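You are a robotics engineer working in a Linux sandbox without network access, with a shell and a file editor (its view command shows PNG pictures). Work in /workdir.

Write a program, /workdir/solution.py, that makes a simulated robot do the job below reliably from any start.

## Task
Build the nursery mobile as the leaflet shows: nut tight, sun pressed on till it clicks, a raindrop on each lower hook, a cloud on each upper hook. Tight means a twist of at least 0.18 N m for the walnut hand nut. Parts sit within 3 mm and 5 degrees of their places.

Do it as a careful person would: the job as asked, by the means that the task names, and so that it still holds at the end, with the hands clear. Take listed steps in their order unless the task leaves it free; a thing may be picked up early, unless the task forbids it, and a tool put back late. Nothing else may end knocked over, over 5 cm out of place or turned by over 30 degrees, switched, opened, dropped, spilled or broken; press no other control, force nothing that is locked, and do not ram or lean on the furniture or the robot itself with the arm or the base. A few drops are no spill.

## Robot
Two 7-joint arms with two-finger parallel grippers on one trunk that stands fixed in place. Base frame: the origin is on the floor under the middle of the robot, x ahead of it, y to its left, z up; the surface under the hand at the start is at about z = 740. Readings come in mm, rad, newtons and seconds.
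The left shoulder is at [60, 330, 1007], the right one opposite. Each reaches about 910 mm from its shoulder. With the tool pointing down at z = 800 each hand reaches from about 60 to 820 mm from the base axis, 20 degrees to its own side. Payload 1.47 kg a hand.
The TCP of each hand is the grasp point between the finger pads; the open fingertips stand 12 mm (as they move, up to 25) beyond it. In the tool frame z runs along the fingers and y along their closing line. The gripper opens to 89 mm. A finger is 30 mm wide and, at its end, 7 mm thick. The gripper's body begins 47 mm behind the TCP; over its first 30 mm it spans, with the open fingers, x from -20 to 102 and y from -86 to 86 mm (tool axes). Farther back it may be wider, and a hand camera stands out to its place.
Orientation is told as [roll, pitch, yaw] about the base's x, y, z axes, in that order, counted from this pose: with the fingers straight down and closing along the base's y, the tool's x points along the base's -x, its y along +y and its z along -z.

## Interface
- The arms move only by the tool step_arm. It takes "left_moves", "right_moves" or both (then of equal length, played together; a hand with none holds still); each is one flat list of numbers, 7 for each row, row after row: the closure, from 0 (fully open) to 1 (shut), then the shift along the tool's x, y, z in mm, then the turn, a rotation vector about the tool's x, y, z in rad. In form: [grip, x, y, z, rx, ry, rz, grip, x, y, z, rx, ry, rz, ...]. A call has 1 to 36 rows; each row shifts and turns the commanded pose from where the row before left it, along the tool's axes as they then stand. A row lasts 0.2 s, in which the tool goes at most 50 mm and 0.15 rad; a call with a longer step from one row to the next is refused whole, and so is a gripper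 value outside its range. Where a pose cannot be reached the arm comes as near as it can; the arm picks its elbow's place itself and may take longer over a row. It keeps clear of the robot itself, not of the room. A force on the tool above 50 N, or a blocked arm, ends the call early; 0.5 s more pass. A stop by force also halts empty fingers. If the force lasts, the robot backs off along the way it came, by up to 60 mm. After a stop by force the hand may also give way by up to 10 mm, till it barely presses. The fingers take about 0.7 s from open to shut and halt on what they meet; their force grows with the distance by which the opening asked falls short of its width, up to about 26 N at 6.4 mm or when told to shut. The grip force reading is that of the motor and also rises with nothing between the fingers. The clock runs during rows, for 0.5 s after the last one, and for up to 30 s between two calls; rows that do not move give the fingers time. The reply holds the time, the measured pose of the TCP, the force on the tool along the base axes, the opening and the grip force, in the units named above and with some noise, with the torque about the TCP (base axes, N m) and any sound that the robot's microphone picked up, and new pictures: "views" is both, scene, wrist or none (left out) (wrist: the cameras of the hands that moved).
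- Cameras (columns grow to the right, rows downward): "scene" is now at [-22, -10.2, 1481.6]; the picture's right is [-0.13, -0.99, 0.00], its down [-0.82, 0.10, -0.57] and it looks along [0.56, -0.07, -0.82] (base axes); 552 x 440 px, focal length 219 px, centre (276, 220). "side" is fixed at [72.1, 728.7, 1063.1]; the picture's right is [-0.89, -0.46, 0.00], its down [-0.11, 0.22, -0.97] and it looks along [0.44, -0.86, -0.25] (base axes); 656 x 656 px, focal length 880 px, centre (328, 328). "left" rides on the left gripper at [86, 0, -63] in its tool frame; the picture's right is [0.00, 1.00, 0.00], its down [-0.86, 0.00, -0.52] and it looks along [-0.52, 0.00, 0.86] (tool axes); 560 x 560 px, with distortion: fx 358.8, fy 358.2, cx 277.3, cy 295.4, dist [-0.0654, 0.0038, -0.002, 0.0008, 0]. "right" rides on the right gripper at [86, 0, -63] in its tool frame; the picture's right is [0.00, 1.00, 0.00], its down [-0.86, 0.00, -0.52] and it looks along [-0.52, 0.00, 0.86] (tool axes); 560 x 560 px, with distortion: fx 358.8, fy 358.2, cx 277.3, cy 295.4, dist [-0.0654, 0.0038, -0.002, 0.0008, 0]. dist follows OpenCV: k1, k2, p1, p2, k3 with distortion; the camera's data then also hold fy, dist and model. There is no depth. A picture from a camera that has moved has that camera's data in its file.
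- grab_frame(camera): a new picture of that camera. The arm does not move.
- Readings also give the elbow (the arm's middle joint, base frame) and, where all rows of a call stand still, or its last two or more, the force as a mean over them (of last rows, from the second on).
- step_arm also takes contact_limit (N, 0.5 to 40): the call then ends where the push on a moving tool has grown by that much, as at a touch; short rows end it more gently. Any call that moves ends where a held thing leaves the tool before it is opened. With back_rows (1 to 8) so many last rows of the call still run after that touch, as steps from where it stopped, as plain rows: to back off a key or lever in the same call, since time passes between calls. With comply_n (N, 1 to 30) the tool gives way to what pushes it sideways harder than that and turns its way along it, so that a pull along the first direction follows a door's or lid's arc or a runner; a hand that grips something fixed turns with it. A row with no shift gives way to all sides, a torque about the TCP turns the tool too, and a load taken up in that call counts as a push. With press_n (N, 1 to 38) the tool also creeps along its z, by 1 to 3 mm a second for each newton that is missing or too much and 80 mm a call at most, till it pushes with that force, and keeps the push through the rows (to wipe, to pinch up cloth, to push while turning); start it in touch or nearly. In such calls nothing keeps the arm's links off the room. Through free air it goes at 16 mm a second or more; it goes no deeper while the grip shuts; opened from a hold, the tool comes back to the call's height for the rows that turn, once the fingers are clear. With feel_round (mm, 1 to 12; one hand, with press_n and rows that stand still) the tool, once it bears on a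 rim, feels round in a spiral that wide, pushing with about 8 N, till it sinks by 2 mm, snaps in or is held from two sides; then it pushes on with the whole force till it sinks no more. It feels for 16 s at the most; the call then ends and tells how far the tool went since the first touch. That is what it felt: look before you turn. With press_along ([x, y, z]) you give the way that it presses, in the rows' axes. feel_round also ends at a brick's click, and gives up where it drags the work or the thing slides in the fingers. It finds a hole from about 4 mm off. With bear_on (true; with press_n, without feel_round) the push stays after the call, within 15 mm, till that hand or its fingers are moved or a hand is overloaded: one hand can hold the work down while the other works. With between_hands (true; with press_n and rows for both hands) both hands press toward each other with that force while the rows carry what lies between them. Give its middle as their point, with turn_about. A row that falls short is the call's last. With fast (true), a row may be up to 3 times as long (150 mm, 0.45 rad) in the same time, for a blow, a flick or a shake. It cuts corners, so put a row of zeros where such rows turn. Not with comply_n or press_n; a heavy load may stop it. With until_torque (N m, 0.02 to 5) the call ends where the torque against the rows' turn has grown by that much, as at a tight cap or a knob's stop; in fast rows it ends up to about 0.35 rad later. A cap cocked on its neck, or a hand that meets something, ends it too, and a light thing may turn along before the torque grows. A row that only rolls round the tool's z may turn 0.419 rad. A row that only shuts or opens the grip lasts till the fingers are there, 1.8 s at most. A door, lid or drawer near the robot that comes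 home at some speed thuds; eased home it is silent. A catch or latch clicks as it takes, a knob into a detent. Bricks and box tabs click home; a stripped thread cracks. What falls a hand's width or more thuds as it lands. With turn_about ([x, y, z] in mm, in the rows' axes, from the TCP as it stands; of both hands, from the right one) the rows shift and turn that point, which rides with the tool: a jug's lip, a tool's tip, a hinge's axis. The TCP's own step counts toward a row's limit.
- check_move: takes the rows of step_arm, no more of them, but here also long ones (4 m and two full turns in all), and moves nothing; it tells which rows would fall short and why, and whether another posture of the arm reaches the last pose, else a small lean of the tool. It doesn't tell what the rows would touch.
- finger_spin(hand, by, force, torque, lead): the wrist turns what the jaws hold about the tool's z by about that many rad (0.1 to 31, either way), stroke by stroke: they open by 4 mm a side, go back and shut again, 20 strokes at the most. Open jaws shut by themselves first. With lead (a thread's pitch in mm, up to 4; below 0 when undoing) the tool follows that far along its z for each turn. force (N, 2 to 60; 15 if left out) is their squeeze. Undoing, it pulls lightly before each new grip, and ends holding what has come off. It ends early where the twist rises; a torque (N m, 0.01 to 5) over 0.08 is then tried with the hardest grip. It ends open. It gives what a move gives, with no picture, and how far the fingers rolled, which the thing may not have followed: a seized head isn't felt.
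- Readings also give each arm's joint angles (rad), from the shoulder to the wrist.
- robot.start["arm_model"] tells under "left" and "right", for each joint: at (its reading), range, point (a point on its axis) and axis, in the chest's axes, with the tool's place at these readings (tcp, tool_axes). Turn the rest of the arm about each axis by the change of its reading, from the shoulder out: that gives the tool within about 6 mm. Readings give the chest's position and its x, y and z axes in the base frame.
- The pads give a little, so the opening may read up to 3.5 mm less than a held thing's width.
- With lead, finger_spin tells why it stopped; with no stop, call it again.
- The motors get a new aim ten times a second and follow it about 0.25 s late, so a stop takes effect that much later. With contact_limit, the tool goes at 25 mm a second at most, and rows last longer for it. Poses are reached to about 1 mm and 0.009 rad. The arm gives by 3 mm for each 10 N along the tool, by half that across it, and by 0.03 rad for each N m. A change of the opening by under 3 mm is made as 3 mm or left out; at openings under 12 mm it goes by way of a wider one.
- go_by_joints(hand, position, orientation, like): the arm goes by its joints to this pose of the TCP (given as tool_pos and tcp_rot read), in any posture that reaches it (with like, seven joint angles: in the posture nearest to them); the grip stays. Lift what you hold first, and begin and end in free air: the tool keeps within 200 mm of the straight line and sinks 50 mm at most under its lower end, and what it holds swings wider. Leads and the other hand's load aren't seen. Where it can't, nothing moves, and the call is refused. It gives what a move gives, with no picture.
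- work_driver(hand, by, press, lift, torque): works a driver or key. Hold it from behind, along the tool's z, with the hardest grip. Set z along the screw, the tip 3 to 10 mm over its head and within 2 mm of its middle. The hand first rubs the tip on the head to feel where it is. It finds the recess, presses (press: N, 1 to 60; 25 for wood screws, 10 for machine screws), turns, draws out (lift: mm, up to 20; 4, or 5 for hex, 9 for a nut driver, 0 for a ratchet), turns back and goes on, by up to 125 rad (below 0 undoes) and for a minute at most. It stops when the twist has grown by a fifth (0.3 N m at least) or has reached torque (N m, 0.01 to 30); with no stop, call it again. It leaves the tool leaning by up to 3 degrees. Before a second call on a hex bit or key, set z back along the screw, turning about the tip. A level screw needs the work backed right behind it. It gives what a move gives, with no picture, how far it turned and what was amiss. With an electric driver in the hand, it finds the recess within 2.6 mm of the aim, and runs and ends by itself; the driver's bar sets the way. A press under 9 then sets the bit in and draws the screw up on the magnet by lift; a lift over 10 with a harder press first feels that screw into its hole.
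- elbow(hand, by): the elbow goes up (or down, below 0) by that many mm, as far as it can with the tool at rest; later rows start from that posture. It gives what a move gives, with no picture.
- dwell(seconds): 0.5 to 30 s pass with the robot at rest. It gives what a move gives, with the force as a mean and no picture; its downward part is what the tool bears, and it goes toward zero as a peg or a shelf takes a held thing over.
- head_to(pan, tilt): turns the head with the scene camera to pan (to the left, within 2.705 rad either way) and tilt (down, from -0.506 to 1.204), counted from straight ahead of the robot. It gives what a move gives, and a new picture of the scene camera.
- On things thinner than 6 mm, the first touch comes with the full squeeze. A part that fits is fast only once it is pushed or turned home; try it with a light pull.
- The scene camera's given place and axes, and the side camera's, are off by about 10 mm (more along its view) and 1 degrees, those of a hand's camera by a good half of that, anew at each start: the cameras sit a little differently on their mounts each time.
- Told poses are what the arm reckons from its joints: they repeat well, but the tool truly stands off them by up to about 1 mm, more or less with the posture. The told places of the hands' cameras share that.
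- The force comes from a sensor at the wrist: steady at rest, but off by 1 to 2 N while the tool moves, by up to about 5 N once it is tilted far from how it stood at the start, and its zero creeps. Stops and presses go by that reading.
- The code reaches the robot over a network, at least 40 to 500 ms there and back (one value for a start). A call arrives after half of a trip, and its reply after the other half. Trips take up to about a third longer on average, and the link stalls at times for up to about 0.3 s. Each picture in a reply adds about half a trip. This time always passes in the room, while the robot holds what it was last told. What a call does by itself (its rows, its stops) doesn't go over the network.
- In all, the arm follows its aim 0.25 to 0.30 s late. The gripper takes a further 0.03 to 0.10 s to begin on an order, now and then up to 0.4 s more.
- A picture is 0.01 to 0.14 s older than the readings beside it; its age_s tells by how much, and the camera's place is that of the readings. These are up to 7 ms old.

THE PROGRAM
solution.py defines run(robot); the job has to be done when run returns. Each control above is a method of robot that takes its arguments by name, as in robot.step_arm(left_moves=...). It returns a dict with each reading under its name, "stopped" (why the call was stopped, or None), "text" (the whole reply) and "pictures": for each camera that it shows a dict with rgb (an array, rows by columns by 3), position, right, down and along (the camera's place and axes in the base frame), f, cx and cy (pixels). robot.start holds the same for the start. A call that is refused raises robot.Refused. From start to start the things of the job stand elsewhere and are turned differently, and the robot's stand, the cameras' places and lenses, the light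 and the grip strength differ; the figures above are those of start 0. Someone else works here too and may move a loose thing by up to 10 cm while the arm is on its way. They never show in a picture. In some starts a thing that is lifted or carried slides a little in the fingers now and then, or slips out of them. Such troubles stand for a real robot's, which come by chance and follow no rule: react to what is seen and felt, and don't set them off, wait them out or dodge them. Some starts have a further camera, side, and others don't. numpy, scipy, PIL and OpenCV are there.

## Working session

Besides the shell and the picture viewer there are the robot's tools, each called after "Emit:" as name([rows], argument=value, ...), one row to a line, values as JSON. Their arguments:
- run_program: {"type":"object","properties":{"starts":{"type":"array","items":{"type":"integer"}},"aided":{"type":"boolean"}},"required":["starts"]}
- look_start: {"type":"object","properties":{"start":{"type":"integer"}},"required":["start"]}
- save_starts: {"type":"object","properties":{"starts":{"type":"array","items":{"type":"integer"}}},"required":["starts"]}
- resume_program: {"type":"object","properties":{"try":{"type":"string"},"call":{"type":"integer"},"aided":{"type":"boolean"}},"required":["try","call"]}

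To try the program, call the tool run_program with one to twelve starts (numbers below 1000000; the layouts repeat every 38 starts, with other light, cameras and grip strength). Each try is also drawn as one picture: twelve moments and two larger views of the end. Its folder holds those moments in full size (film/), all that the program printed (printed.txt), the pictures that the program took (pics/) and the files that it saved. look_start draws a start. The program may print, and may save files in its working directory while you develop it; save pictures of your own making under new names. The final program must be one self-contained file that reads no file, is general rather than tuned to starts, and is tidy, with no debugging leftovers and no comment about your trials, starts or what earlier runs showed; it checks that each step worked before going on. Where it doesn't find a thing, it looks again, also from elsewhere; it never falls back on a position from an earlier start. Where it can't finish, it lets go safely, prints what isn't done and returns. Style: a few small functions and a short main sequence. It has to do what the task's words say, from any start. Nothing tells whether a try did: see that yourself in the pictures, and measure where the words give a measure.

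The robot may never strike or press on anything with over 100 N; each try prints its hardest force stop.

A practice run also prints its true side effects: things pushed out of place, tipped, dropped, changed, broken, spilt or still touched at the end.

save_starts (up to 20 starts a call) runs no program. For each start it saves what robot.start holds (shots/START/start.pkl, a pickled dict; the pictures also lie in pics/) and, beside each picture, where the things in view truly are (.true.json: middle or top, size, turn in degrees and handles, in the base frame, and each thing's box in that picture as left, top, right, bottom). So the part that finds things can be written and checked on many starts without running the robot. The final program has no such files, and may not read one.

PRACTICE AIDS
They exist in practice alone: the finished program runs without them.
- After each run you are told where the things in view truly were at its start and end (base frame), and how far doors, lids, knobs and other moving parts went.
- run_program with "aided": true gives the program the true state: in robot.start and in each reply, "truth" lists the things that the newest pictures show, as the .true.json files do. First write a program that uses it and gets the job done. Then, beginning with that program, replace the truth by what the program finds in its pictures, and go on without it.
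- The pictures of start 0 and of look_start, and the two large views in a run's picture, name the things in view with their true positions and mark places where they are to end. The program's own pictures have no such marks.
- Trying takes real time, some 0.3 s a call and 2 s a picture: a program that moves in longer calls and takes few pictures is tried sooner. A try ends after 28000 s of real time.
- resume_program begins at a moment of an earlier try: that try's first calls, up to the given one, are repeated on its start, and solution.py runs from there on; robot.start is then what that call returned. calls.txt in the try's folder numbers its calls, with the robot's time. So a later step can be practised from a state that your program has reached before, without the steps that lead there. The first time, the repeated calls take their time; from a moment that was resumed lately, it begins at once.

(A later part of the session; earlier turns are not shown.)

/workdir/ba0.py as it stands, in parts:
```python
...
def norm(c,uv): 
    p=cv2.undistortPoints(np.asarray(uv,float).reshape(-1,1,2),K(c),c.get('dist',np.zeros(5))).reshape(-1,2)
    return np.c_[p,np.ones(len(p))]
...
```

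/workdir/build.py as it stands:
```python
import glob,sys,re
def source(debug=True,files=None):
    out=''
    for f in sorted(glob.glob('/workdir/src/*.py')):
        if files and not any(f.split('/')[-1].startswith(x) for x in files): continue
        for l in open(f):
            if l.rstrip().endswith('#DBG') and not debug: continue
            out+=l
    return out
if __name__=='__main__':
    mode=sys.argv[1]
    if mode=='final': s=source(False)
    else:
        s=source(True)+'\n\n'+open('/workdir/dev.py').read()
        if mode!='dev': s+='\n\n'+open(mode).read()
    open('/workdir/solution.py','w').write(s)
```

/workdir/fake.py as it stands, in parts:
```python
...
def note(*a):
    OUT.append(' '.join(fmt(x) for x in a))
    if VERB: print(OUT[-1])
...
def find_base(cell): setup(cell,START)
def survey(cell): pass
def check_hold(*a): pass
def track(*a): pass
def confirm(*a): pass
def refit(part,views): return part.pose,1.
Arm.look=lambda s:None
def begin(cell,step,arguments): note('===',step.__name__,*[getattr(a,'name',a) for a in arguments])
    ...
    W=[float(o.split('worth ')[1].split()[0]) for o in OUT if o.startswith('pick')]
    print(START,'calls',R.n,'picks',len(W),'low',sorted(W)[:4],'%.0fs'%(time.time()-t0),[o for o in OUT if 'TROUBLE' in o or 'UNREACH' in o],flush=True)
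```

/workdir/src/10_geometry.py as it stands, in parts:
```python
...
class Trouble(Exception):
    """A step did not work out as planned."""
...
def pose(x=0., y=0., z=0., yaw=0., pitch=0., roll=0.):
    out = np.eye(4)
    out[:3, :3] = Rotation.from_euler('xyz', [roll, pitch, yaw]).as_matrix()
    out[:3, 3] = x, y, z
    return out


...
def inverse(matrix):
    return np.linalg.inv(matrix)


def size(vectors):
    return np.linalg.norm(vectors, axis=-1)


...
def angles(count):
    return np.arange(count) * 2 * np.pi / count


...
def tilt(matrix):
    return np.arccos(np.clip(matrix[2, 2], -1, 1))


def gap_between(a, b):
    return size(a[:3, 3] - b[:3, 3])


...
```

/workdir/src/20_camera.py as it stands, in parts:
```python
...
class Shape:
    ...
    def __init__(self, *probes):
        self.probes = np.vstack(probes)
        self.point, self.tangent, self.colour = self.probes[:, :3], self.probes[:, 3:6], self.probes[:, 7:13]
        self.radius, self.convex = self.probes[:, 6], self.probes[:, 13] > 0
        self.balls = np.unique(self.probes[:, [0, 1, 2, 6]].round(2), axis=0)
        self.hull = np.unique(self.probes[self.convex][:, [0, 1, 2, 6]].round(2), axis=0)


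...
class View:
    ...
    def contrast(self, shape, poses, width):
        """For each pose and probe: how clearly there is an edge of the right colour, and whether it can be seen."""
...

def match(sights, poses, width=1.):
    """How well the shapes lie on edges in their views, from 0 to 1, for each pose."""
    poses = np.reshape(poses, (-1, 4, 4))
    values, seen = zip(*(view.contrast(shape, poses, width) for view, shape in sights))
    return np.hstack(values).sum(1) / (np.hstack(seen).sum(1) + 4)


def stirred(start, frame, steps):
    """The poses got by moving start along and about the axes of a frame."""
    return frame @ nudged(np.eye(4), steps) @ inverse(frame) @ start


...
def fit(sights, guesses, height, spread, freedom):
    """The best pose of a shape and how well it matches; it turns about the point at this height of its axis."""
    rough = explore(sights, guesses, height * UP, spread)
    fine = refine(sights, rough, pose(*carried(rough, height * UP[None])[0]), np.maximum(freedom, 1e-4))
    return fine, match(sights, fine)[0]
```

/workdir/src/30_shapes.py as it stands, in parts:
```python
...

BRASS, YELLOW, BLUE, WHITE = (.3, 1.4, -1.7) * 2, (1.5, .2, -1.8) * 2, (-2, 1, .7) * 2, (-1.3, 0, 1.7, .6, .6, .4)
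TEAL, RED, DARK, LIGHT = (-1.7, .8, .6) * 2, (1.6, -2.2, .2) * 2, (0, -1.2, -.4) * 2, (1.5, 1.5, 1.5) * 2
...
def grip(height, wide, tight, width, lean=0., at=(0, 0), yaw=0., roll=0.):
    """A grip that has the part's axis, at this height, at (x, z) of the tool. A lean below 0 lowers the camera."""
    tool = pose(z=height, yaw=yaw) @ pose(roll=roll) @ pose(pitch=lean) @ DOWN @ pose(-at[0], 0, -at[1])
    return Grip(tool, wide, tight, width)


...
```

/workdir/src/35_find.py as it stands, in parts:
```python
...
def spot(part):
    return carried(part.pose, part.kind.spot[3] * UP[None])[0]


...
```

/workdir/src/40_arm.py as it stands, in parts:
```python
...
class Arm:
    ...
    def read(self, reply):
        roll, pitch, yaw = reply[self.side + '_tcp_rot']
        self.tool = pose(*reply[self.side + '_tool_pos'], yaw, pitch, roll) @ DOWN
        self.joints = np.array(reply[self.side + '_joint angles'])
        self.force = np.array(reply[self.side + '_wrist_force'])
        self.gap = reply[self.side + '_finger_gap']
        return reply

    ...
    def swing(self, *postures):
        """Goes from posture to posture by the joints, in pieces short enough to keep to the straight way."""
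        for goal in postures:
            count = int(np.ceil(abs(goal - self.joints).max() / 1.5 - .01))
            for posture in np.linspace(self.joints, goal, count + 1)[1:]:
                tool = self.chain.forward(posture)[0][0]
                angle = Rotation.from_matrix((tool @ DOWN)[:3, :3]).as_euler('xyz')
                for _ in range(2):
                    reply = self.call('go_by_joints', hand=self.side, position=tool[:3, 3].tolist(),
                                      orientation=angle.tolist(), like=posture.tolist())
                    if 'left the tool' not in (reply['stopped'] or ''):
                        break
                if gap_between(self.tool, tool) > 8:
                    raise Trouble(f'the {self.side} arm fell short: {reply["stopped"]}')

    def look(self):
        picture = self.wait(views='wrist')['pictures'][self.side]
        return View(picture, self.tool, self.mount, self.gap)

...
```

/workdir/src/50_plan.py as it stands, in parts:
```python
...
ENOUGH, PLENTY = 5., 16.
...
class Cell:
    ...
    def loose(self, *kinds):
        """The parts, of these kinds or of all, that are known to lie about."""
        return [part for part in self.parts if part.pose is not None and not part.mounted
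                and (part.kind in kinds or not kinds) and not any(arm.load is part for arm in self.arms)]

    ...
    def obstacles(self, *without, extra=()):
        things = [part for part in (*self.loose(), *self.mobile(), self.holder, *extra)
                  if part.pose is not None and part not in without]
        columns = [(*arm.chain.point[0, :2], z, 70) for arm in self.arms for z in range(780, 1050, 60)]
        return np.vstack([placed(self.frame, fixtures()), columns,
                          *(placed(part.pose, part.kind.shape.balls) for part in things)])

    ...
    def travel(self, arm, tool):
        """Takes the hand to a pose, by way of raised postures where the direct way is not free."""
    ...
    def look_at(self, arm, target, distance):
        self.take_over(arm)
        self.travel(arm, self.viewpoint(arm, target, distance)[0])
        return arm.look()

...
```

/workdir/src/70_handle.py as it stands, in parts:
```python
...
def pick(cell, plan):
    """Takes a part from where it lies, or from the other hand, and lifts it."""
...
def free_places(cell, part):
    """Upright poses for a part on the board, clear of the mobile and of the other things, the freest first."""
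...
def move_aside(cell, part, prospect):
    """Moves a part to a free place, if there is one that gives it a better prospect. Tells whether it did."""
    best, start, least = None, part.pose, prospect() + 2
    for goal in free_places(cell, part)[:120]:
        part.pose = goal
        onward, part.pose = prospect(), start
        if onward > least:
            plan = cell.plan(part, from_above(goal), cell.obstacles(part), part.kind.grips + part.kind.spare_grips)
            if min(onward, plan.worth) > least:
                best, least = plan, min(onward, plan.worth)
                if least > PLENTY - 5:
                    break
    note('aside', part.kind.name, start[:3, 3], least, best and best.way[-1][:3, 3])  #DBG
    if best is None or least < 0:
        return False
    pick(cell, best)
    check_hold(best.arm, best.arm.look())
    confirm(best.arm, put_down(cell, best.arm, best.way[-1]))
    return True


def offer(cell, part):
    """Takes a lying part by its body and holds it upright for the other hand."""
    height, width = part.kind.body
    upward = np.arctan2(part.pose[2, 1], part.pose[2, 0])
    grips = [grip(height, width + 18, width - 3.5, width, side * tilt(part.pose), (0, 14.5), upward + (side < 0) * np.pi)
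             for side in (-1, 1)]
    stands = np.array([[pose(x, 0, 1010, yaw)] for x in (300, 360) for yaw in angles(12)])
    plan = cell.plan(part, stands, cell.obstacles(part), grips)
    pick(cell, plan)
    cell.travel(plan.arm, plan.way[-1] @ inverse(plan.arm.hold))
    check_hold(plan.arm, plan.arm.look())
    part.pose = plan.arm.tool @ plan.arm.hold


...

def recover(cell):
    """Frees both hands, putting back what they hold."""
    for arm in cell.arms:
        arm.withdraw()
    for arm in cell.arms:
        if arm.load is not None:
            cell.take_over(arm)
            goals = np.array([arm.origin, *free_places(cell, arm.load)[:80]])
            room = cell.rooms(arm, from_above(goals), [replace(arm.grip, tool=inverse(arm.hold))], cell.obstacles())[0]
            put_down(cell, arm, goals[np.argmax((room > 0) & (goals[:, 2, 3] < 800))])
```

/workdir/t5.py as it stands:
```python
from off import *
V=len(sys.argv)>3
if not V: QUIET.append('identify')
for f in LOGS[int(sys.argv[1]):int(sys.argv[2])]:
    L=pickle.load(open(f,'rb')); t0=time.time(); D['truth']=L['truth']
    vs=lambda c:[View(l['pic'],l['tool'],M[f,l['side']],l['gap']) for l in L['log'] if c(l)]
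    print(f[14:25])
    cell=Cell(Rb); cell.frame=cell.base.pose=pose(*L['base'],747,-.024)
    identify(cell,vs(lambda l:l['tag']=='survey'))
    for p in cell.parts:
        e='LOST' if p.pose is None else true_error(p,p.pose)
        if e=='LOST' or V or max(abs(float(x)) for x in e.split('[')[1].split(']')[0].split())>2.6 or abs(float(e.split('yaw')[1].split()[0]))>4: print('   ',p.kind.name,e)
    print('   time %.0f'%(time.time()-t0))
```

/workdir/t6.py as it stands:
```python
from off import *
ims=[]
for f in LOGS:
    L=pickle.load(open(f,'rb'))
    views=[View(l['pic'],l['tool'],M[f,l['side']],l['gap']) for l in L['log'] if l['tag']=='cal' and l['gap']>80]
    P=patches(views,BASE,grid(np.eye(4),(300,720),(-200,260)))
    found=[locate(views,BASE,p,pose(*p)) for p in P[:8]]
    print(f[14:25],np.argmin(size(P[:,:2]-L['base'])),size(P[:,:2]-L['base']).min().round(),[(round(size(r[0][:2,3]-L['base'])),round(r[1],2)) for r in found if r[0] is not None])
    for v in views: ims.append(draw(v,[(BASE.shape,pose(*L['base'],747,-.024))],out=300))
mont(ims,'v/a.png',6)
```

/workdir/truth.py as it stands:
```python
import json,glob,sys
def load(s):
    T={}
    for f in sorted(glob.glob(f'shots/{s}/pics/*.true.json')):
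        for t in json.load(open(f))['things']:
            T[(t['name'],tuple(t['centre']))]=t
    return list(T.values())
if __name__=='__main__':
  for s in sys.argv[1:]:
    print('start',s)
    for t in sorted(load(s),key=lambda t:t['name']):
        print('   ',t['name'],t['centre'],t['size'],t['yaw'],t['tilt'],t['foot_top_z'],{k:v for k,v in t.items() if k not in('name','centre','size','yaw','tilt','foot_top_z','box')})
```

```bash
cd /workdir && python - <<'E'
p='/workdir/src/20_camera.py'; s=open(p).read()
a=s.index('def match('); b=s.index('def stirred')
s=s[:a]+'''def match(sights, poses, width=1.):
    """How well a shape lies on edges in the views, from 0 to 1, for each pose. Each of its colours has to fit."""
    sums = counts = 0
    for view, shape in sights:
        values, seen = view.contrast(shape, np.reshape(poses, (-1, 4, 4)), width)
        sums, counts = sums + values @ shape.groups, counts + seen @ shape.groups
    return ((counts * np.sqrt(np.maximum(sums / (counts + 1), 0))).sum(1) / (counts.sum(1) + 1.5)) ** 2


'''+s[b:]
s=s.replace("        self.balls =","        self.groups = 1. * (self.colour[:, None] == np.unique(self.colour, axis=0)).all(2)\n        self.balls =")
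open(p,'w').write(s)
s=open('/workdir/src/30_shapes.py').read().replace("(-1.3, 0, 1.7, .6, .6, .4)","(-2.6, 0, 2.9, .5, .5, .5)"); open('/workdir/src/30_shapes.py','w').write(s)
E
cat > t5s.sh <<'E'
(python t5.py 0 5 v > /tmp/t5a.txt & python t5.py 5 9 v > /tmp/t5b.txt; wait); cat /tmp/t5a.txt /tmp/t5b.txt > /tmp/t5.txt; python - <<'EE'
import re,collections,numpy as np
T=collections.defaultdict(list);F=collections.defaultdict(list)
for l in open('/tmp/t5.txt'):
    m=re.match(r'identify (.*?) (-?[\d.]+) TRUE e\[(.*?)\]',l)
    if m:
        e=np.linalg.norm([float(x) for x in m[3].split()]); (T if e<8 else F)[m[1]].append(float(m[2]))
    elif 'LOST' in l or 'start' in l or 'time' in l: print(l.strip(),end=' | ')
print()
for k in T: print(k,sorted(T[k])[:6],np.median(T[k]),'false',sorted(F[k])[-5:])
EE
E
export OMP_NUM_THREADS=1; bash t5s.sh; python t6.py | cut -c1-200 | sed 's/np.float64//g'
```

```text
020_start19 | time 24 | 020_start37 | time 30 | 021_start1/ | time 22 | 021_start12 | time 12 | 021_start20 | time 13 | 021_start24 | teal ring LOST | large cross LOST | time 13 | 021_start31 | time 15 | 021_start34 | time 14 | 021_start4/ | time 26 | 
teal ring [0.78, 0.83, 0.84, 0.86, 0.9, 0.9] 0.88 false [0.31]
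red ring [0.75, 0.78, 0.78, 0.82, 0.82, 0.88] 0.82 false []
sun [0.59, 0.7, 0.74, 0.75, 0.76, 0.76] 0.76 false []
raindrop [0.55, 0.58, 0.63, 0.65, 0.65, 0.65] 0.76 false [0.14, 0.17, 0.17, 0.18, 0.26]
small cross [0.65, 0.67, 0.7, 0.78, 0.79, 0.83] 0.79 false [0.1, 0.12, 0.12, 0.13, 0.13]
sleeve [0.57, 0.73, 0.84, 0.85, 0.86, 0.86] 0.855 false [0.34, 0.35, 0.36, 0.37, 0.49]
cloud [0.48, 0.49, 0.55, 0.56, 0.56, 0.58] 0.695 false [0.31, 0.32, 0.37, 0.41, 0.48]
nut [0.79, 0.82, 0.84, 0.85, 0.87, 0.88] 0.87 false []
large cross [0.77, 0.78, 0.79, 0.85, 0.86, 0.87] 0.855 false [0.15, 0.16, 0.16, 0.17, 0.17]
020_start19 26 69.0 [(182, (0.27)), (207, (0.21)), (180, (0.13)), (216, (0.19)), (196, (0.12)), (146, (0.16)), (158, (0.14)), (212
020_start37 0 2.0 [(3, (0.84)), (186, (0.16)), (119, (0.19)), (113, (0.13)), (256, (0.24)), (266, (0.36)), (169, (0.21)), (260, np
021_start1/ 0 0.0 [(1, (0.87)), (225, (0.3)), (214, (0.1)), (320, (0.23)), (116, (0.27)), (190, (0.25)), (159, (0.13)), (264, np.f
021_start12 0 0.0 [(0, (0.89)), (227, (0.27)), (101, (0.14)), (214, (0.12)), (211, (0.32)), (195, (0.18)), (144, (0.07)), (135, np
021_start20 0 2.0 [(2, (0.88)), (211, (0.22)), (102, (0.15)), (214, (0.29)), (161, (0.14)), (150, (0.12)), (310, (0.06)), (183, np
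021_start24 0 0.0 [(1, (0.88)), (228, (0.24)), (140, (0.35)), (199, (0.18)), (153, (0.26)), (182, (0.3)), (163, (0.1)), (336, np.f
021_start31 0 3.0 [(3, (0.9)), (305, (0.1)), (342, (0.31)), (330, (0.19)), (310, (0.11)), (264, (0.12)), (182, (0.15)), (212, np.f
021_start34 0 2.0 [(2, (0.91)), (124, (0.13)), (215, (0.11)), (210, (0.25)), (278, (0.3)), (272, (0.28)), (162, (0.11)), (185, np.
021_start4/ 0 2.0 [(0, (0.88)), (208, (0.09)), (171, (0.18)), (268, (0.07)), (272, (0.4)), (292, (0.28)), (317, (0.39)), (145, np.
```

```bash
cd /workdir && python - <<'E'
s=open('fake.py').read()
s=s.replace("def survey(cell): pass","""def survey(cell):
    left, right = cell.arms; P=[p.pose for p in cell.parts]
    for p in cell.parts: p.pose=None
    for arm,x,y in [(right, 50, -120), (right, 50, -320), (right, -120, -320), (right, -120, -120),(left, -120, 60), (left, -100, 230), (left, 80, 230), (left, 50, 40)]:
        cell.look_at(arm, (cell.frame @ pose(x , y ))[:3, 3], 330)
    for p,w in zip(cell.parts,P): p.pose=w""")
s=s.replace("if 'TROUBLE' in o or","if 'TROUBLE' in o or 'no way' in o or")
open('fake.py','w').write(s)
E
export OMP_NUM_THREADS=1; V=1 timeout 100 python fake.py 24 | grep -v "seen\|shut\|tap" | head -40
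```

```text
=== find_base
=== survey
=== make_room
aside sun [574. 128. 747.] 14.26 [364.3 -95.8 747. ]
pick sun left [574. 128. 747.] worth 14.26 grip 0
=== stack post
pick post left [578. 249. 749.] worth 15.32 grip 0
=== stack teal ring
aside teal ring [566. 389. 747.] 5.82 [526.5 410.5 747. ]
pick teal ring left [566. 389. 747.] worth 15.20 grip body
pick teal ring left [526.5 410.5 747. ] worth 5.82 grip 0
=== make_room
=== stack large cross
pick large cross left [385. 334. 747.] worth 15.34 grip 0
=== stack sleeve
pick sleeve left [540. 332. 747.] worth 15.47 grip 0
=== stack small cross
pick small cross left [535. -39. 747.] worth 14.53 grip 0
=== stack red ring
pick red ring left [322. 183. 747.] worth 8.29 grip 0
=== stack nut
pick nut left [322. 81. 747.] worth 12.48 grip 0
=== tighten
steady left [502. 182. 794.2] [0 0 0]
spin [460. 142. 957.5] rose to the torque []
=== stack sun
pick sun right [364.3 -95.8 747. ] worth 14.60 grip 0
=== press_sun
sun top [460. 142. 997.4] 1005.40
pressed True [460. 142. 997.4] [0 0 0]
=== hang raindrop 0
pick raindrop right [ 289.2 -176.2 754.6] worth -0.96 grip body
TROUBLE hang raindrop 0 there is no room to take the raindrop
=== hang raindrop 1
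pick raindrop right [ 289.2 -176.2 754.6] worth -0.96 grip body
TROUBLE hang raindrop 1 there is no room to take the raindrop
=== hang raindrop 3
pick raindrop right [ 289.2 -176.2 754.6] worth -0.96 grip body
TROUBLE hang raindrop 3 there is no room to take the raindrop
=== hang raindrop 2
```

```bash
cd /workdir && python - <<'E'
p='/workdir/src/70_handle.py'; s=open(p).read()
a=s.index('def offer('); b=s.index('def recover')
s=s[:a]+'''def lies(part):
    return part.kind.body is not None and tilt(part.pose) > .7


def plan_to_right(cell, part):
    """The best plan to take a lying part by its body and hold it upright for the other hand."""
    height, width = part.kind.body
    upward = np.arctan2(part.pose[2, 1], part.pose[2, 0])
    grips = [grip(height, width + 13, width - 3.5, width, side * tilt(part.pose), (0, 14.5), upward + (side < 0) * np.pi)
             for side in (-1, 1)]
    stands = np.array([[pose(x, 0, 1010, yaw)] for x in (300, 360) for yaw in angles(12)])
    return cell.plan(part, stands, cell.obstacles(part), grips)


def fetch(cell, kind, ways, ignored=()):
    """Takes a part of this kind in a grip that suits one of the ways, on which the ignored things don't count."""
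    def planned(part):
        return plan_to_right(cell, part) if lies(part) else cell.plan(part, ways, cell.obstacles(part, *ignored))

    if not cell.loose(kind):
        raise Trouble(f'no {kind.name} is to be seen')
    plan = max(map(planned, cell.loose(kind)), key=lambda plan: plan.worth + 4 * lies(plan.part))
    part = plan.part
    for thing in sorted(cell.loose(), key=lambda thing: size(spot(thing) - spot(part)))[:3]:
        if plan.worth < ENOUGH and not lies(thing) and move_aside(cell, thing, lambda: planned(part).worth):
            plan = planned(part)
    pick(cell, plan)
    if lies(part):
        cell.travel(plan.arm, plan.way[-1] @ inverse(plan.arm.hold))
        check_hold(plan.arm, plan.arm.look())
        part.pose = plan.arm.tool @ plan.arm.hold
        plan = planned(part)
        pick(cell, plan)
    return plan


'''+s[b:]
s=s.replace("free_places(cell, part)[:120]","free_places(cell, part)[:60]")
open(p,'w').write(s)
p='/workdir/src/40_arm.py'; s=open(p).read()
s=s.replace("""                if gap_between(self.tool, tool) > 8:""","""                note('POSTURE', posture, self.joints) if abs(posture - self.joints).max() > .15 else None  #DBG
                if gap_between(self.tool, tool) > 8:""")
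open(p,'w').write(s)
E
export OMP_NUM_THREADS=1; python build.py dev; (nohup python fake.py 0 38 > /tmp/fake_all.txt 2>&1 &)
```

```text
(no output)
```

Emit:
run_program(starts=[0,12,4], aided=true)

```text
start 0: the program ran to its end; ended at 927 s after 557 calls; force stops 0; side effects: none; picture: runs/022_start0/film.png
truly, at the start (base frame, mm): mobile post middle [578.0, 99.0, 852.0], turned -91.0 degrees; teal felt ring middle [566.0, 240.0, 752.0], turned -91.0 degrees; large hook cross middle [385.0, 184.0, 756.0], turned -91.0 degrees; white spacer sleeve middle [340.0, 24.0, 769.0], turned 79.0 degrees; small hook cross middle [530.0, -210.0, 756.0], turned -91.0 degrees; red spacer ring middle [282.0, 45.0, 752.0], turned -136.0 degrees; blue felt raindrop middle [348.0, -89.0, 779.0], turned 128.0 degrees; white felt cloud middle [356.0, -166.0, 774.0], turned -91.0 degrees; blue felt raindrop middle [468.0, -357.0, 750.0], turned 177.0 degrees; white felt cloud middle [380.0, -257.0, 774.0], turned -91.0 degrees; blue felt raindrop middle [445.0, -245.0, 779.0], turned -19.0 degrees; white felt cloud middle [329.0, -21.0, 774.0], turned -9.0 degrees; blue felt raindrop middle [341.0, -345.0, 772.0], turned 81.0 degrees; white felt cloud middle [478.0, -104.0, 774.0], turned 171.0 degrees; walnut hand nut middle [405.0, -108.0, 754.0], turned 173.0 degrees; yellow felt sun middle [587.0, -121.0, 762.0], turned -91.0 degrees
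truly, at the end (base frame, mm): mobile post middle [460.0, -8.0, 854.0], turned -90.0 degrees; teal felt ring middle [460.0, -10.0, 848.0], turned -171.0 degrees; large hook cross middle [385.0, 184.0, 756.0], turned -91.0 degrees; white spacer sleeve middle [340.0, 24.0, 769.0], turned 79.0 degrees; small hook cross middle [530.0, -210.0, 756.0], turned -91.0 degrees; red spacer ring middle [282.0, 45.0, 752.0], turned -136.0 degrees; blue felt raindrop middle [348.0, -89.0, 779.0], turned 128.0 degrees; white felt cloud middle [356.0, -166.0, 774.0], turned -91.0 degrees; blue felt raindrop middle [468.0, -357.0, 750.0], turned 177.0 degrees; white felt cloud middle [380.0, -257.0, 774.0], turned -91.0 degrees; blue felt raindrop middle [445.0, -245.0, 779.0], turned -19.0 degrees; white felt cloud middle [329.0, -21.0, 774.0], turned -9.0 degrees; blue felt raindrop middle [341.0, -345.0, 772.0], turned 81.0 degrees; white felt cloud middle [291.0, -117.0, 774.0], turned -1.0 degrees; walnut hand nut middle [303.0, -237.0, 754.0], turned 84.0 degrees; yellow felt sun middle [587.0, -121.0, 762.0], turned -91.0 degrees
make_room: the cloud is not in the hand
make_room: the cloud is not in the hand
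stack: the post does not go in
stack: the teal ring did not stay in its place
stack: no teal ring is to be seen
stack: no teal ring is to be seen
stack: no teal ring is to be seen
Not finished, because no teal ring is to be seen. Not in place: teal ring, large cross, sleeve, small cross, red ring, nut, sun, raindrop, cloud, raindrop, cloud, raindrop, cloud, raindrop, cloud.

start 12: the program ran to its end; ended at 667 s after 376 calls; force stops 0; side effects: none; picture: runs/022_start12/film.png
truly, at the start (base frame, mm): mobile post middle [578.0, 199.0, 852.0], turned -91.0 degrees; teal felt ring middle [566.0, 339.0, 752.0], turned -91.0 degrees; large hook cross middle [385.0, 284.0, 756.0], turned -91.0 degrees; white spacer sleeve middle [342.0, 157.0, 769.0], turned -117.0 degrees; small hook cross middle [530.0, -110.0, 756.0], turned -91.0 degrees; red spacer ring middle [442.0, -8.0, 752.0], turned 40.0 degrees; blue felt raindrop middle [293.0, 146.0, 779.0], turned -150.0 degrees; white felt cloud middle [369.0, -79.0, 774.0], turned 3.0 degrees; blue felt raindrop middle [344.0, 6.0, 779.0], turned -55.0 degrees; white felt cloud middle [443.0, -250.0, 748.0], turned 16.0 degrees; blue felt raindrop middle [513.0, -239.0, 772.0], turned -2.0 degrees; white felt cloud middle [353.0, 65.0, 774.0], turned 30.0 degrees; blue felt raindrop middle [349.0, -235.0, 772.0], turned 27.0 degrees; white felt cloud middle [413.0, -129.0, 774.0], turned -137.0 degrees; walnut hand nut middle [300.0, -44.0, 754.0], turned 21.0 degrees; yellow felt sun middle [573.0, 116.0, 762.0], turned 65.0 degrees
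truly, at the end (base frame, mm): mobile post middle [460.0, 92.0, 854.0], turned -91.0 degrees; teal felt ring middle [462.0, 91.0, 848.0], turned -1.0 degrees; large hook cross middle [385.0, 284.0, 756.0], turned -91.0 degrees; white spacer sleeve middle [342.0, 157.0, 769.0], turned -117.0 degrees; small hook cross middle [530.0, -110.0, 756.0], turned -91.0 degrees; red spacer ring middle [453.0, -93.0, 752.0], turned 34.0 degrees; blue felt raindrop middle [293.0, 146.0, 779.0], turned -150.0 degrees; white felt cloud middle [369.0, -79.0, 774.0], turned 3.0 degrees; blue felt raindrop middle [344.0, 6.0, 779.0], turned -55.0 degrees; white felt cloud middle [443.0, -250.0, 748.0], turned 16.0 degrees; blue felt raindrop middle [513.0, -239.0, 772.0], turned -2.0 degrees; white felt cloud middle [307.0, -145.0, 774.0], turned -3.0 degrees; blue felt raindrop middle [349.0, -235.0, 772.0], turned 27.0 degrees; white felt cloud middle [413.0, -129.0, 774.0], turned -137.0 degrees; walnut hand nut middle [300.0, -44.0, 754.0], turned 21.0 degrees; yellow felt sun middle [554.0, 274.0, 762.0], turned -3.0 degrees
make_room: the fingers missed the red ring
stack: the teal ring did not stay in its place
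stack: no teal ring is to be seen
stack: no teal ring is to be seen
stack: no teal ring is to be seen
Not finished, because no teal ring is to be seen. Not in place: teal ring, large cross, sleeve, small cross, red ring, nut, sun, raindrop, cloud, raindrop, cloud, raindrop, cloud, raindrop, cloud.

start 4: the program ran to its end; ended at 465 s after 194 calls; force stops 0; side effects: none; picture: runs/022_start4/film.png
truly, at the start (base frame, mm): mobile post middle [578.0, 99.0, 852.0], turned -91.0 degrees; teal felt ring middle [566.0, 240.0, 752.0], turned -91.0 degrees; large hook cross middle [385.0, 184.0, 756.0], turned -91.0 degrees; white spacer sleeve middle [642.0, 231.0, 769.0], turned -113.0 degrees; small hook cross middle [530.0, -210.0, 756.0], turned -91.0 degrees; red spacer ring middle [288.0, -44.0, 752.0], turned -100.0 degrees; blue felt raindrop middle [444.0, -135.0, 779.0], turned 21.0 degrees; white felt cloud middle [344.0, -75.0, 774.0], turned -122.0 degrees; blue felt raindrop middle [360.0, -344.0, 772.0], turned -171.0 degrees; white felt cloud middle [376.0, -211.0, 774.0], turned 93.0 degrees; blue felt raindrop middle [277.0, -164.0, 779.0], turned -56.0 degrees; white felt cloud middle [304.0, -344.0, 767.0], turned -147.0 degrees; blue felt raindrop middle [394.0, -118.0, 779.0], turned 101.0 degrees; white felt cloud middle [285.0, -250.0, 774.0], turned -132.0 degrees; walnut hand nut middle [463.0, -315.0, 752.0], turned 38.0 degrees; yellow felt sun middle [587.0, -121.0, 762.0], turned -91.0 degrees
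truly, at the end (base frame, mm): mobile post middle [460.0, -8.0, 854.0], turned -90.0 degrees; teal felt ring middle [459.0, -9.0, 776.0], turned 16.0 degrees; large hook cross middle [460.0, -8.0, 858.0], turned -92.0 degrees; white spacer sleeve middle [642.0, 231.0, 769.0], turned -113.0 degrees; small hook cross middle [530.0, -210.0, 756.0], turned -91.0 degrees; red spacer ring middle [288.0, -44.0, 752.0], turned -100.0 degrees; blue felt raindrop middle [444.0, -135.0, 779.0], turned 21.0 degrees; white felt cloud middle [344.0, -75.0, 774.0], turned -122.0 degrees; blue felt raindrop middle [360.0, -344.0, 772.0], turned -171.0 degrees; white felt cloud middle [376.0, -211.0, 774.0], turned 93.0 degrees; blue felt raindrop middle [277.0, -164.0, 779.0], turned -56.0 degrees; white felt cloud middle [304.0, -344.0, 767.0], turned -147.0 degrees; blue felt raindrop middle [394.0, -118.0, 779.0], turned 101.0 degrees; white felt cloud middle [285.0, -250.0, 774.0], turned -132.0 degrees; walnut hand nut middle [463.0, -315.0, 752.0], turned 38.0 degrees; yellow felt sun middle [587.0, -121.0, 762.0], turned -91.0 degrees
stack: there is no room to take the sleeve
stack: there is no room to take the sleeve
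stack: there is no room to take the sleeve
stack: there is no room to take the sleeve
Not finished, because there is no room to take the sleeve. Not in place: sleeve, small cross, red ring, nut, sun, raindrop, cloud, raindrop, cloud, raindrop, cloud, raindrop, cloud.
```

```bash
cd /workdir; grep -v "identify\|s    " runs/022_start0/notes.txt | cut -c1-210 | awk '/tap/{n++; if(n>4 && n%6) next} !/tap/{n=0} {print}' | head -90; cat /tmp/fake_all.txt | cut -c1-300
```

```text
0 0s === STEP 1 find_base
16 25s calibrate left 0.90 [-6.8 -8.2 0.1 0.2 0.5 0.1]
28 43s calibrate right 0.92 [-4.1 -1.9 3. -0.1 0.2 -0.9]
30 48s base [460.2 -9.4 747.3] [0.70 0.19 0.11 0.07 0.14 0.10 0.09 0.15]
30 48s === STEP 2 survey
47 73s === STEP 3 make_room
47 73s aside nut [ 403. -107.1 746.9] 14.23 [ 302.7 -236.7 747. ]
47 73s pick nut left [ 403. -107.1 746.9] worth 14.23 grip 0
53 98s   seen 0.85 [ 404.8 -108.8 747.3] [ 1.7 -1.7 0.4 0.  0. -0. ] TRUE e[-0.2 -0.8 0.3] yaw 0 tilt 0/0
59 106s   shut 30.10 [ 0.1 -0.1 -0.5] [-0.4 -0.  0.3 0.  0. -0. ]
61 111s hold nut 30.10 0.87 firm 0.87 [-0.2 -0.1 0.3 0.  0.1 -0. ] slid 0.88 [-1.8 -0.1 1.6 0. -0.3 -0. ]
67 125s confirm nut 0.84 [-0.8 0. -0. -0.1 -0.  0. ]
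67 125s aside cloud [ 476.4 -103.9 746.4] 15.09 [ 290.4 -117.3 747. ]
67 125s pick cloud right [ 476.4 -103.9 746.4] worth 15.09 grip 0
71 133s   seen 0.81 [ 477.7 -104.7 746.5] [ 1.3 -0.8 0. -0.  0. -1.7] TRUE e[-0.3 -0.7 -0. ] yaw -2 tilt 0/0
77 142s   shut 18.50 [ 0.2 -0.3 0.7] [-0.3 0. -0.6 0.  0.2 -0. ]
78 143s STOP step_arm stopped in row 2 (right hand): the held thing left the tool; the commanded pose is now the measured one
80 147s hold cloud 17.80 0.07 firm 0.13 [-2.4 -0.2 -0.4 0. -0. -0.4] slid 0.14 [ 3.1 -1. -3.7 -0.3 7.2 -4.5]
103 182s aside cloud [ 477.7 -104.7 746.5] 15.09 [ 290.4 -117.3 747. ]
103 182s pick cloud right [ 477.7 -104.7 746.5] worth 15.09 grip 0
107 193s   seen 0.81 [ 477.2 -104.8 746.5] [-0.6 -0.2 0.1 0. -0.  1.6] TRUE e[ 0.2 -0.8 0. ] yaw -1 tilt 0/0
113 202s   shut 17.80 [ 0.1 -0.6 2.3] [-0.1 -0.  0.4 0.  0.1 0. ]
114 205s STOP step_arm stopped in row 4 (right hand): the held thing left the tool; the commanded pose is now the measured one
116 207s hold cloud 16.40 0.03 firm 0.08 [-1.4 0. -0.2 0. -0. -0. ] slid 0.07 [ 5.3 0.8 -7.4 -0.2 7.4 2.8]
138 240s gone cloud [ 477.2 -104.8 746.5]
138 240s aside cloud [ 480.5 -107.5 746.8] 15.07 [ 290.4 -117.3 747. ]
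138 240s pick cloud right [ 480.5 -107.5 746.8] worth 15.07 grip 0
142 253s   seen 0.84 [ 481.2 -105.5 746.8] [ 0.8 2.  0.  0. -0. -0.5] TRUE e[-0.8 1.5 0.3] yaw -1 tilt 0/0
148 262s STOP step_arm stopped in row 2 (right hand): the held thing left the tool; the commanded pose is now the measured one
148 262s   shut 19.20 [ 0. -0.6 0.2] [ 0.1 -0. -0.  0.  0.4 0. ]
150 267s hold cloud 17.80 0.76 firm 0.79 [ 0.5 -0.3 0.1 -0.  0.1 -0.9] slid 0.80 [ 1. -0.3 -0.2 -0.2 0.9 -1.8]
158 283s confirm cloud 0.85 [ 0.3 -0.2 0.1 0.1 0. -0.5]
158 283s === STEP 4 stack post
158 283s pick post left [575.6 99.5 749. ] worth 14.74 grip 0
165 294s   seen 0.63 [577.6 98.9 749.2] [ 2. -0.6 0.2 -0. -0. -1.5] TRUE e[-0.4 -0.1 0.7] yaw -1 tilt 0/0
171 303s   shut 10.10 [ 0.3 0.2 -0.2] [ 0.4 -0.  0.7 0. -0.3 0. ]
176 314s hold post 10.10 0.51 firm 0.53 [ 0.7 -0.1 -0.2 0.  0.3 0.5] slid 0.59 [-8.4 -1.  2.3 0.2 -3.9 4.6]
176 314s track base 0.79 [459.  -7.9 751.2] [-1.2 1.5 4.2 -0. -0. -3.8]
181 321s   tap [0. 0.] short 18.65 [ 1.1 -1.3 0. ]
183 324s   tap [0. 0.] short 20.15 [0.6 0. 0.2]
185 326s   tap [1.1 0. ] short 18.35 [ 0.6 -0.1 0.2]
187 328s   tap [0.6 1. ] short 20.25 [ 0.3 -0.3 0.2]
191 333s   tap [-1.1 0. ] short 20.05 [ 0.4 -0.6 -0.1]
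203 348s   tap [0. 2.1] short 20.15 [ 0.7 -0.3 0.3]
215 362s   tap [ 0. -2.1] short 18.25 [ 0.5 -0.2 0.7]
227 376s   tap [1.6 2.8] short 20.05 [0.4 0. 0.7]
239 390s   tap [-3.2 0. ] short 20.15 [ 0.6 -0.2 -0.1]
251 405s   tap [ 1.6 -2.8] short 18.85 [ 0.5 -0.6 -0.9]
285 464s pick post left [577.6 98.9 749.2] worth 14.76 grip 0
291 476s   seen 0.61 [578.  98.7 749.5] [ 0.4 -0.2 0.3 -0. -0. -0.6] TRUE e[ 1. -0.3 1. ] yaw -2 tilt 0/0
297 484s   shut 10.10 [ 0.5 -0.5 0. ] [-0.1 0.  0.5 -0.  0.4 -0. ]
303 496s hold post 10.10 0.59 firm 0.62 [-2.4 -0.2 0.1 0. -0.5 -0.1] slid 0.69 [-9.1 -0.7 -0.1 0.2 -4.2 2.6]
303 496s track base 0.81 [459.8 -8.8 750.5] [ 0.8 -0.9 3.5 0. -0. -1. ]
308 503s   tap [0. 0.] short 20.22 [ 1. -0.4 0.5]
310 505s   tap [0. 0.] short 20.12 [ 0.9 -0.7 0.4]
312 507s   tap [1.1 0. ] short 20.12 [ 0.7 -0.1 0.4]
314 510s   tap [0.6 1. ] short 20.22 [ 0.9 -0.5 0.1]
318 515s   tap [-1.1 0. ] short 18.42 [ 0.7 -0.7 0.4]
330 533s confirm post 0.64 [-0.3 -0.1 -0.1 -0.2 0.1 -2.2]
330 533s === STEP 5 stack teal ring
330 533s aside teal ring [563.4 239.1 747.2] 11.74 [ 308.8 -296.4 747. ]
330 533s pick teal ring left [563.4 239.1 747.2] worth 12.69 grip body
335 543s   seen 0.88 [566.5 239.1 747.3] [ 3.2 -0.  0.1 0.  0. -0. ] TRUE e[ 0.5 -0.9 0.3] yaw 0 tilt 0/0
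341 551s   shut 54.90 [ 0.8 -0.4 0.1] [ 0.7 0. -0.5 0. -0.2 0. ]
343 556s hold teal ring 54.90 0.79 firm 0.82 [-0.7 -0.2 0.5 -0.  0.6 -0. ] slid 0.83 [-0.1 -0.1 0.1 -0.  2.5 -0. ]
352 575s confirm teal ring 0.82 [-0.6 0.8 -0.2 -0.8 0.2 0. ]
352 575s pick teal ring left [ 308.8 -296.4 747. ] worth 11.74 grip 0
355 580s   seen 0.62 [ 310.2 -298.7 746.9] [ 1.4 -2.3 -0.1 0.  0.  0. ] TRUE e[ 2.2 -2.7 -0.1] yaw 0 tilt 0/0
361 590s   shut 55.30 [ 1.1 -0.3 -0.1] [-0.1 -0.  0.2 0.  0.1 -0. ]
366 600s hold teal ring 55.30 0.78 firm 0.81 [ 0.2 -0.1 0. -0.1 0.5 0. ] slid 0.81 [ 1.3 -0. -1.3 -0.1 1.1 -0. ]
366 600s track post 0.49 [460. -14.3 750.7] [ 0.2 -5.5 -0.3 -0. -0. -0. ]
372 617s STOP step_arm stopped in row 13 (left hand): the held thing left the tool; the commanded pose is now the measured one
373 619s   tap [0. 0.] short 63.03 [0.8 0. 0.6]
375 622s   tap [0. 0.] short 57.93 [ 0.6 -0.5 0.9]
377 624s   tap [0. 0.] short 53.33 [ 0.5 -0.5 0.9]
379 627s   tap [0. 0.] short 48.23 [ 0.5 -0.4 0.9]
383 633s   tap [0. 0.] short 40.53 [ 0.3 -1.  0.7]
392 649s confirm teal ring 0.01 [3.3 3.3 0. 0. 0. 0. ]
416 689s POSTURE [-0.1 -0.  0.  2.1 0.  1. -0.1] [ 0.1 0. -0.2 2.1 -0.  1.1 -0.1]
470 779s POSTURE [-0.1 -0.  0.  2.1 0.  1. -0.1] [ 0.1 0. -0.2 2.1 0.  1.1 -0.1]
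524 871s POSTURE [-0.1 -0.  0.  2.1 0.  1. -0.1] [ 0.1 0. -0.2 2.1 -0.  1.1 -0.1]
557 927s === END
0 calls 368 picks 19 low [5.69, 6.15, 6.64, 6.84] 20s []
1 calls 323 picks 18 low [6.79, 11.99, 12.91, 13.13] 20s ['no way [[ 0.2 -0.2 0.  2.5 -0.1 1.1 -0.4]\n [ 1.  0.8 0.  1.1 -0.2 1.5 -0.5]] [18.  8.2] [13 1] [-16.45 -5.15 -2.70 -2.23 -2.70 -2.08 -2.70 -2.70]', 'TROUBLE hang raindrop 0 no free way for the right arm', 'no way [[ 0.1 0.1 0.  2.2 0.1 1.2 
2 calls 338 picks 19 low [6.64, 12.1, 13.01, 14.09] 21s ['no way [[ 0.1 -0.4 0.  2.6 -0.2 1.2 -0.4]\n [ 0.9 0.7 0.  1.2 -0.2 1.5 -0.6]] [18.  8.2] [13 1] [-17.00 -7.41 -9.71 -9.25 -2.70 -2.70 -3.28 -2.70]', 'TROUBLE hang raindrop 0 no free way for the right arm', 'no way [[ 0.6 -0.6 0.  2.8 -0.4 0.9
3 calls 362 picks 19 low [6.97, 12.17, 13.3, 13.9] 20s []
4 calls 306 picks 16 low [5.69, 6.63, 6.65, 8.7] 21s ['no way [[-0.2 -0.4 0.  2.7 0.3 1.  1. ]\n [ 0.9 0.7 0.  1.2 -0.2 1.5 -0.6]] [18.  8.2] [13 1] [-16.17 -2.70 -5.33 -2.70 -2.70 -2.70 -2.70 -3.27]', 'TROUBLE hang raindrop 0 no free way for the right arm', 'no way [[ 0.8 -0.4 0.  2.6 -0.2 1.1 0.4]
Not finished, because there is no room to take the sleeve. Not in place: sleeve, small cross, red ring, nut, sun, raindrop, cloud, raindrop, cloud, raindrop, cloud, raindrop, cloud.
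5 calls 85 picks 5 low [-1.61, 5.88, 14.93, 15.02] 35s ['TROUBLE stack sleeve there is no room to take the sleeve']
6 calls 357 picks 19 low [6.92, 9.77, 10.56, 11.86] 69s ['no way [[ 0.3 -0.2 0.  2.5 0.2 1.1 0.6]\n [ 1.1 0.3 0.  1.7 -0.3 1.3 -1.1]] [18.  8.2] [13 1] [-12.49 -3.33 -8.70 -7.45 -10.98 -12.79 -2.70 -14.25]', 'TROUBLE hang cloud 2 no free way for the right arm']
7 calls 346 picks 19 low [4.38, 6.75, 13.55, 13.97] 35s ['no way [[ 0.1 -0.5 0.  2.8 -0.3 1. -1. ]\n [ 0.7 0.5 0.  1.3 -0.  1.6 -0.1]] [18.  8.2] [13 1] [-2.70 -2.70 -2.42 -2.24 1.41 -2.04 -0.34 -1.32]', 'TROUBLE hang cloud 2 no free way for the right arm']
Not finished, because there is no room to take the sleeve. Not in place: sleeve, small cross, red ring, nut, sun, raindrop, cloud, raindrop, cloud, raindrop, cloud, raindrop, cloud.
8 calls 112 picks 7 low [-4.58, 5.65, 14.33, 14.8] 35s ['TROUBLE stack sleeve there is no room to take the sleeve']
9 calls 349 picks 19 low [5.88, 6.81, 11.99, 14.17] 20s ['no way [[ 0.3 -0.5 0.  2.8 -0.3 1. -1. ]\n [ 1.1 0.3 0.  1.7 -0.3 1.3 -1.1]] [18.  8.2] [13 1] [-5.77 -4.78 -5.00 -5.64 -10.48 -11.01 -9.72 -11.20]', 'TROUBLE hang cloud 2 no free way for the right arm']
10 calls 328 picks 18 low [5.96, 6.45, 7.01, 11.85] 19s ['no way [[ 1.6 0.5 0.  2. -1.2 2.1 2.5]\n [-0. -0.6 0.  1.8 0.  2. -0. ]] [18. 18.] [6 8] [-82.85 -84.01 -86.54 -91.11 -91.12 -87.47 -94.73 -87.74]', 'TROUBLE hang raindrop 0 no free way for the left arm']
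11 calls 358 picks 19 low [6.18, 6.98, 11.16, 11.85] 20s []
12 calls 382 picks 20 low [5.97, 6.97, 7.23, 8.03] 22s []
13 calls 375 picks 20 low [7.0, 11.42, 11.66, 11.85] 20s []
14 calls 333 picks 18 low [-inf, 6.18, 7.0, 11.85] 18s ['TROUBLE hang cloud 0 there is no room to take the cloud']
15 calls 351 picks 19 low [5.72, 6.7, 11.07, 11.16] 19s ['no way [[ 0.4 -0.3 0.  2.6 -0.1 1.2 -0.2]\n [ 0.7 0.7 0.  1.1 -0.  1.7 -0. ]] [18.  8.2] [13 1] [-2.70 -2.70 -2.70 -2.70 -1.87 -2.70 -2.70 -2.70]', 'TROUBLE hang cloud 2 no free way for the right arm']
16 calls 339 picks 19 low [-15.61, 6.18, 7.01, 11.85] 42s ['TROUBLE hang raindrop 2 there is no room to take the raindrop']
17 calls 354 picks 18 low [5.96, 6.98, 12.84, 13.08] 34s []
18 calls 365 picks 21 low [1.19, 6.03, 6.82, 12.97] 27s ['no way [[ 0.1 -0.7 0.  2.8 0.2 1.2 0.8]\n [ 1.  0.8 0.  1.1 -0.2 1.5 -0.5]] [18.  8.2] [11 1] [-6.92 -7.60 -5.55 -2.70 -2.70 -2.70 -2.70 -2.70]', 'TROUBLE hang raindrop 0 no free way for the right arm', 'no way [[ 0.3 -0.2 0.  2.5 -0.1 1.2 -0
<string>:1110: UserWarning: Gimbal lock detected. Setting third angle to zero since it is not possible to uniquely determine all angles.
<string>:538: UserWarning: Gimbal lock detected. Setting third angle to zero since it is not possible to uniquely determine all angles.
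<string>:801: UserWarning: Gimbal lock detected. Setting third angle to zero since it is not possible to uniquely determine all angles.
19 calls 359 picks 20 low [-inf, 6.76, 11.96, 12.16] 22s ['TROUBLE hang cloud 1 there is no room to take the cloud']
Not finished, because there is no room to take the sun. Not in place: sun, raindrop, cloud, raindrop, cloud, raindrop, cloud, raindrop, cloud.
20 calls 185 picks 10 low [-inf, 5.72, 14.11, 14.43] 41s ['TROUBLE stack sun there is no room to take the sun']
21 calls 337 picks 18 low [5.77, 6.81, 6.92, 11.72] 21s ['no way [[ 0.2 -0.5 0.  2.7 0.2 1.2 0.4]\n [ 1.1 0.3 0.  1.7 -0.3 1.3 -1.1]] [18.  8.2] [13 1] [-7.75 -2.70 -4.21 -4.43 -6.22 -5.00 -8.68 -2.70]', 'TROUBLE hang cloud 2 no free way for the right arm']
22 calls 322 picks 17 low [1.42, 6.09, 6.45, 7.02] 48s ['no way [[ 1.6 0.5 0.  2. -1.2 2.1 2.5]\n [-0. -0.6 0.  1.8 0.  2. -0. ]] [18. 18.] [6 8] [-82.85 -84.01 -86.54 -91.11 -91.12 -87.47 -94.73 -87.74]', 'TROUBLE hang raindrop 0 no free way for the left arm']
23 calls 339 picks 17 low [6.39, 6.96, 7.02, 13.08] 19s []
24 calls 350 picks 19 low [-inf, 5.82, 7.14, 8.29] 19s ['TROUBLE hang cloud 1 there is no room to take the cloud']
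25 calls 374 picks 20 low [2.26, 6.97, 12.52, 14.2] 23s []
26 calls 361 picks 20 low [6.63, 9.0, 12.75, 13.01] 18s ['no way [[ 1.9 0.1 0.  2.5 -1.4 1.9 -0.5]\n [-0. -0.6 0.  1.8 -0.  2.  0. ]] [18. 18.] [4 8] [-60.17 -68.50 -75.34 -74.99 -82.03 -74.33 -90.16 -67.23]', 'TROUBLE hang raindrop 0 no free way for the right arm', 'no way [[ 0.5 -0.3 0.  2.5 0.2 1
27 calls 348 picks 18 low [5.81, 6.6, 8.0, 13.69] 40s ['no way [[ 0.1 -0.3 0.  2.5 0.3 1.1 0.7]\n [ 0.6 0.9 0.  0.8 -0.1 1.8 -0.2]] [18.  8.2] [13 1] [-2.70 -4.49 -5.46 -2.70 -2.70 -2.70 -2.70 -2.70]', 'TROUBLE hang cloud 1 no free way for the left arm']
28 calls 353 picks 19 low [5.8, 6.72, 9.01, 12.91] 16s ['no way [[ 0.1 0.  0.  2.3 0.2 1.1 0.5]\n [ 1.  0.5 0.  1.5 -0.3 1.3 -1.3]] [18.  8.2] [13 1] [-15.92 -2.70 -2.70 -2.70 -3.85 -2.70 -5.00 -7.64]', 'TROUBLE hang cloud 3 no free way for the right arm']
Not finished, because no free way for the right arm. Not in place: teal ring, large cross, sleeve, small cross, red ring, nut, sun, raindrop, cloud, raindrop, cloud, raindrop, cloud, raindrop, cloud.
29 calls 85 picks 5 low [12.85, 14.45, 14.69, 15.11] 4s ['no way [[ 1.1 -0.  0.  2.1 -0.8 0.8 -1.7]\n [ 1.1 0.7 0.  0.9 -0.5 2. -0.9]] [18. -6.1] [13 1] [-19.78 -23.78 -25.71 -39.03 -39.47 -37.51 -25.03 -28.80]', 'TROUBLE stack teal ring no free way for the right arm']
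30 calls 323 picks 19 low [-inf, 5.61, 5.67, 6.65] 36s ['no way [[ 0.7 0.2 0.  1.6 0.  1.4 -0.1]\n [ 1.2 1.  0.  0.9 0.  1.3 -0.3]] [18. 18.] [8 1] [7.56 2.31 2.31 -4.92 -4.92 -12.79 -16.22 -6.51]', 'TROUBLE hang raindrop 0 no free way for the left arm', 'no way [[ 0.4 -0.4 0.  2.6 -0.2 1.1 0.4]\n [
31 calls 349 picks 19 low [3.58, 6.79, 9.81, 12.83] 40s ['no way [[ 0.9 -0.3 0.  2.6 -0.4 0.8 -0.4]\n [ 0.5 1.  0.  0.8 -0.1 1.7 0.5]] [18.  8.2] [13 1] [-9.47 -10.41 -5.69 -8.61 -2.70 -2.70 -2.70 -2.70]', 'TROUBLE hang raindrop 3 no free way for the right arm']
32 calls 371 picks 19 low [6.18, 6.96, 12.24, 14.35] 15s []
33 calls 345 picks 18 low [6.78, 11.99, 12.31, 13.52] 16s ['no way [[ 0.3 -0.3 0.  2.6 -0.2 1.1 -0.5]\n [ 1.1 0.3 0.  1.7 -0.3 1.3 -1.1]] [18.  8.2] [13 1] [-7.51 -4.80 -5.29 -10.34 -7.24 -11.44 -13.16 -2.70]', 'TROUBLE hang cloud 2 no free way for the right arm']
34 calls 367 picks 20 low [2.72, 5.55, 6.48, 8.43] 43s ['no way [[-0.  0.  0.  2.2 0.1 1.2 0.2]\n [ 0.9 0.7 0.  1.2 -0.2 1.5 -0.6]] [18.  8.2] [13 1] [-16.56 -12.79 -11.23 -2.70 -1.70 -2.70 -1.74 -7.60]', 'TROUBLE hang raindrop 0 no free way for the right arm']
35 calls 317 picks 16 low [5.96, 6.95, 7.62, 14.28] 18s ['no way [[ 1.1 0.7 0.  1.3 -0.1 1.5 -0.4]\n [ 0.2 -0.1 0.  2.4 0.4 0.8 1.4]] [18.  8.2] [4 5] [-17.00 -17.00 -3.03 -17.00 -15.57 -7.85 -3.92 -14.00]', 'TROUBLE hang raindrop 0 no free way for the left arm']
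36 calls 350 picks 19 low [4.54, 6.8, 8.51, 14.31] 26s ['no way [[ 0.2 0.1 0.  2.2 0.  1.2 0. ]\n [ 1.  0.5 0.  1.5 -0.3 1.3 -1.3]] [18.  8.2] [13 1] [-17.00 -8.48 -6.16 -2.70 -4.28 -5.00 -7.02 -2.70]', 'TROUBLE hang cloud 3 no free way for the right arm']
37 calls 404 picks 22 low [3.54, 6.62, 8.07, 12.09] 40s []
```

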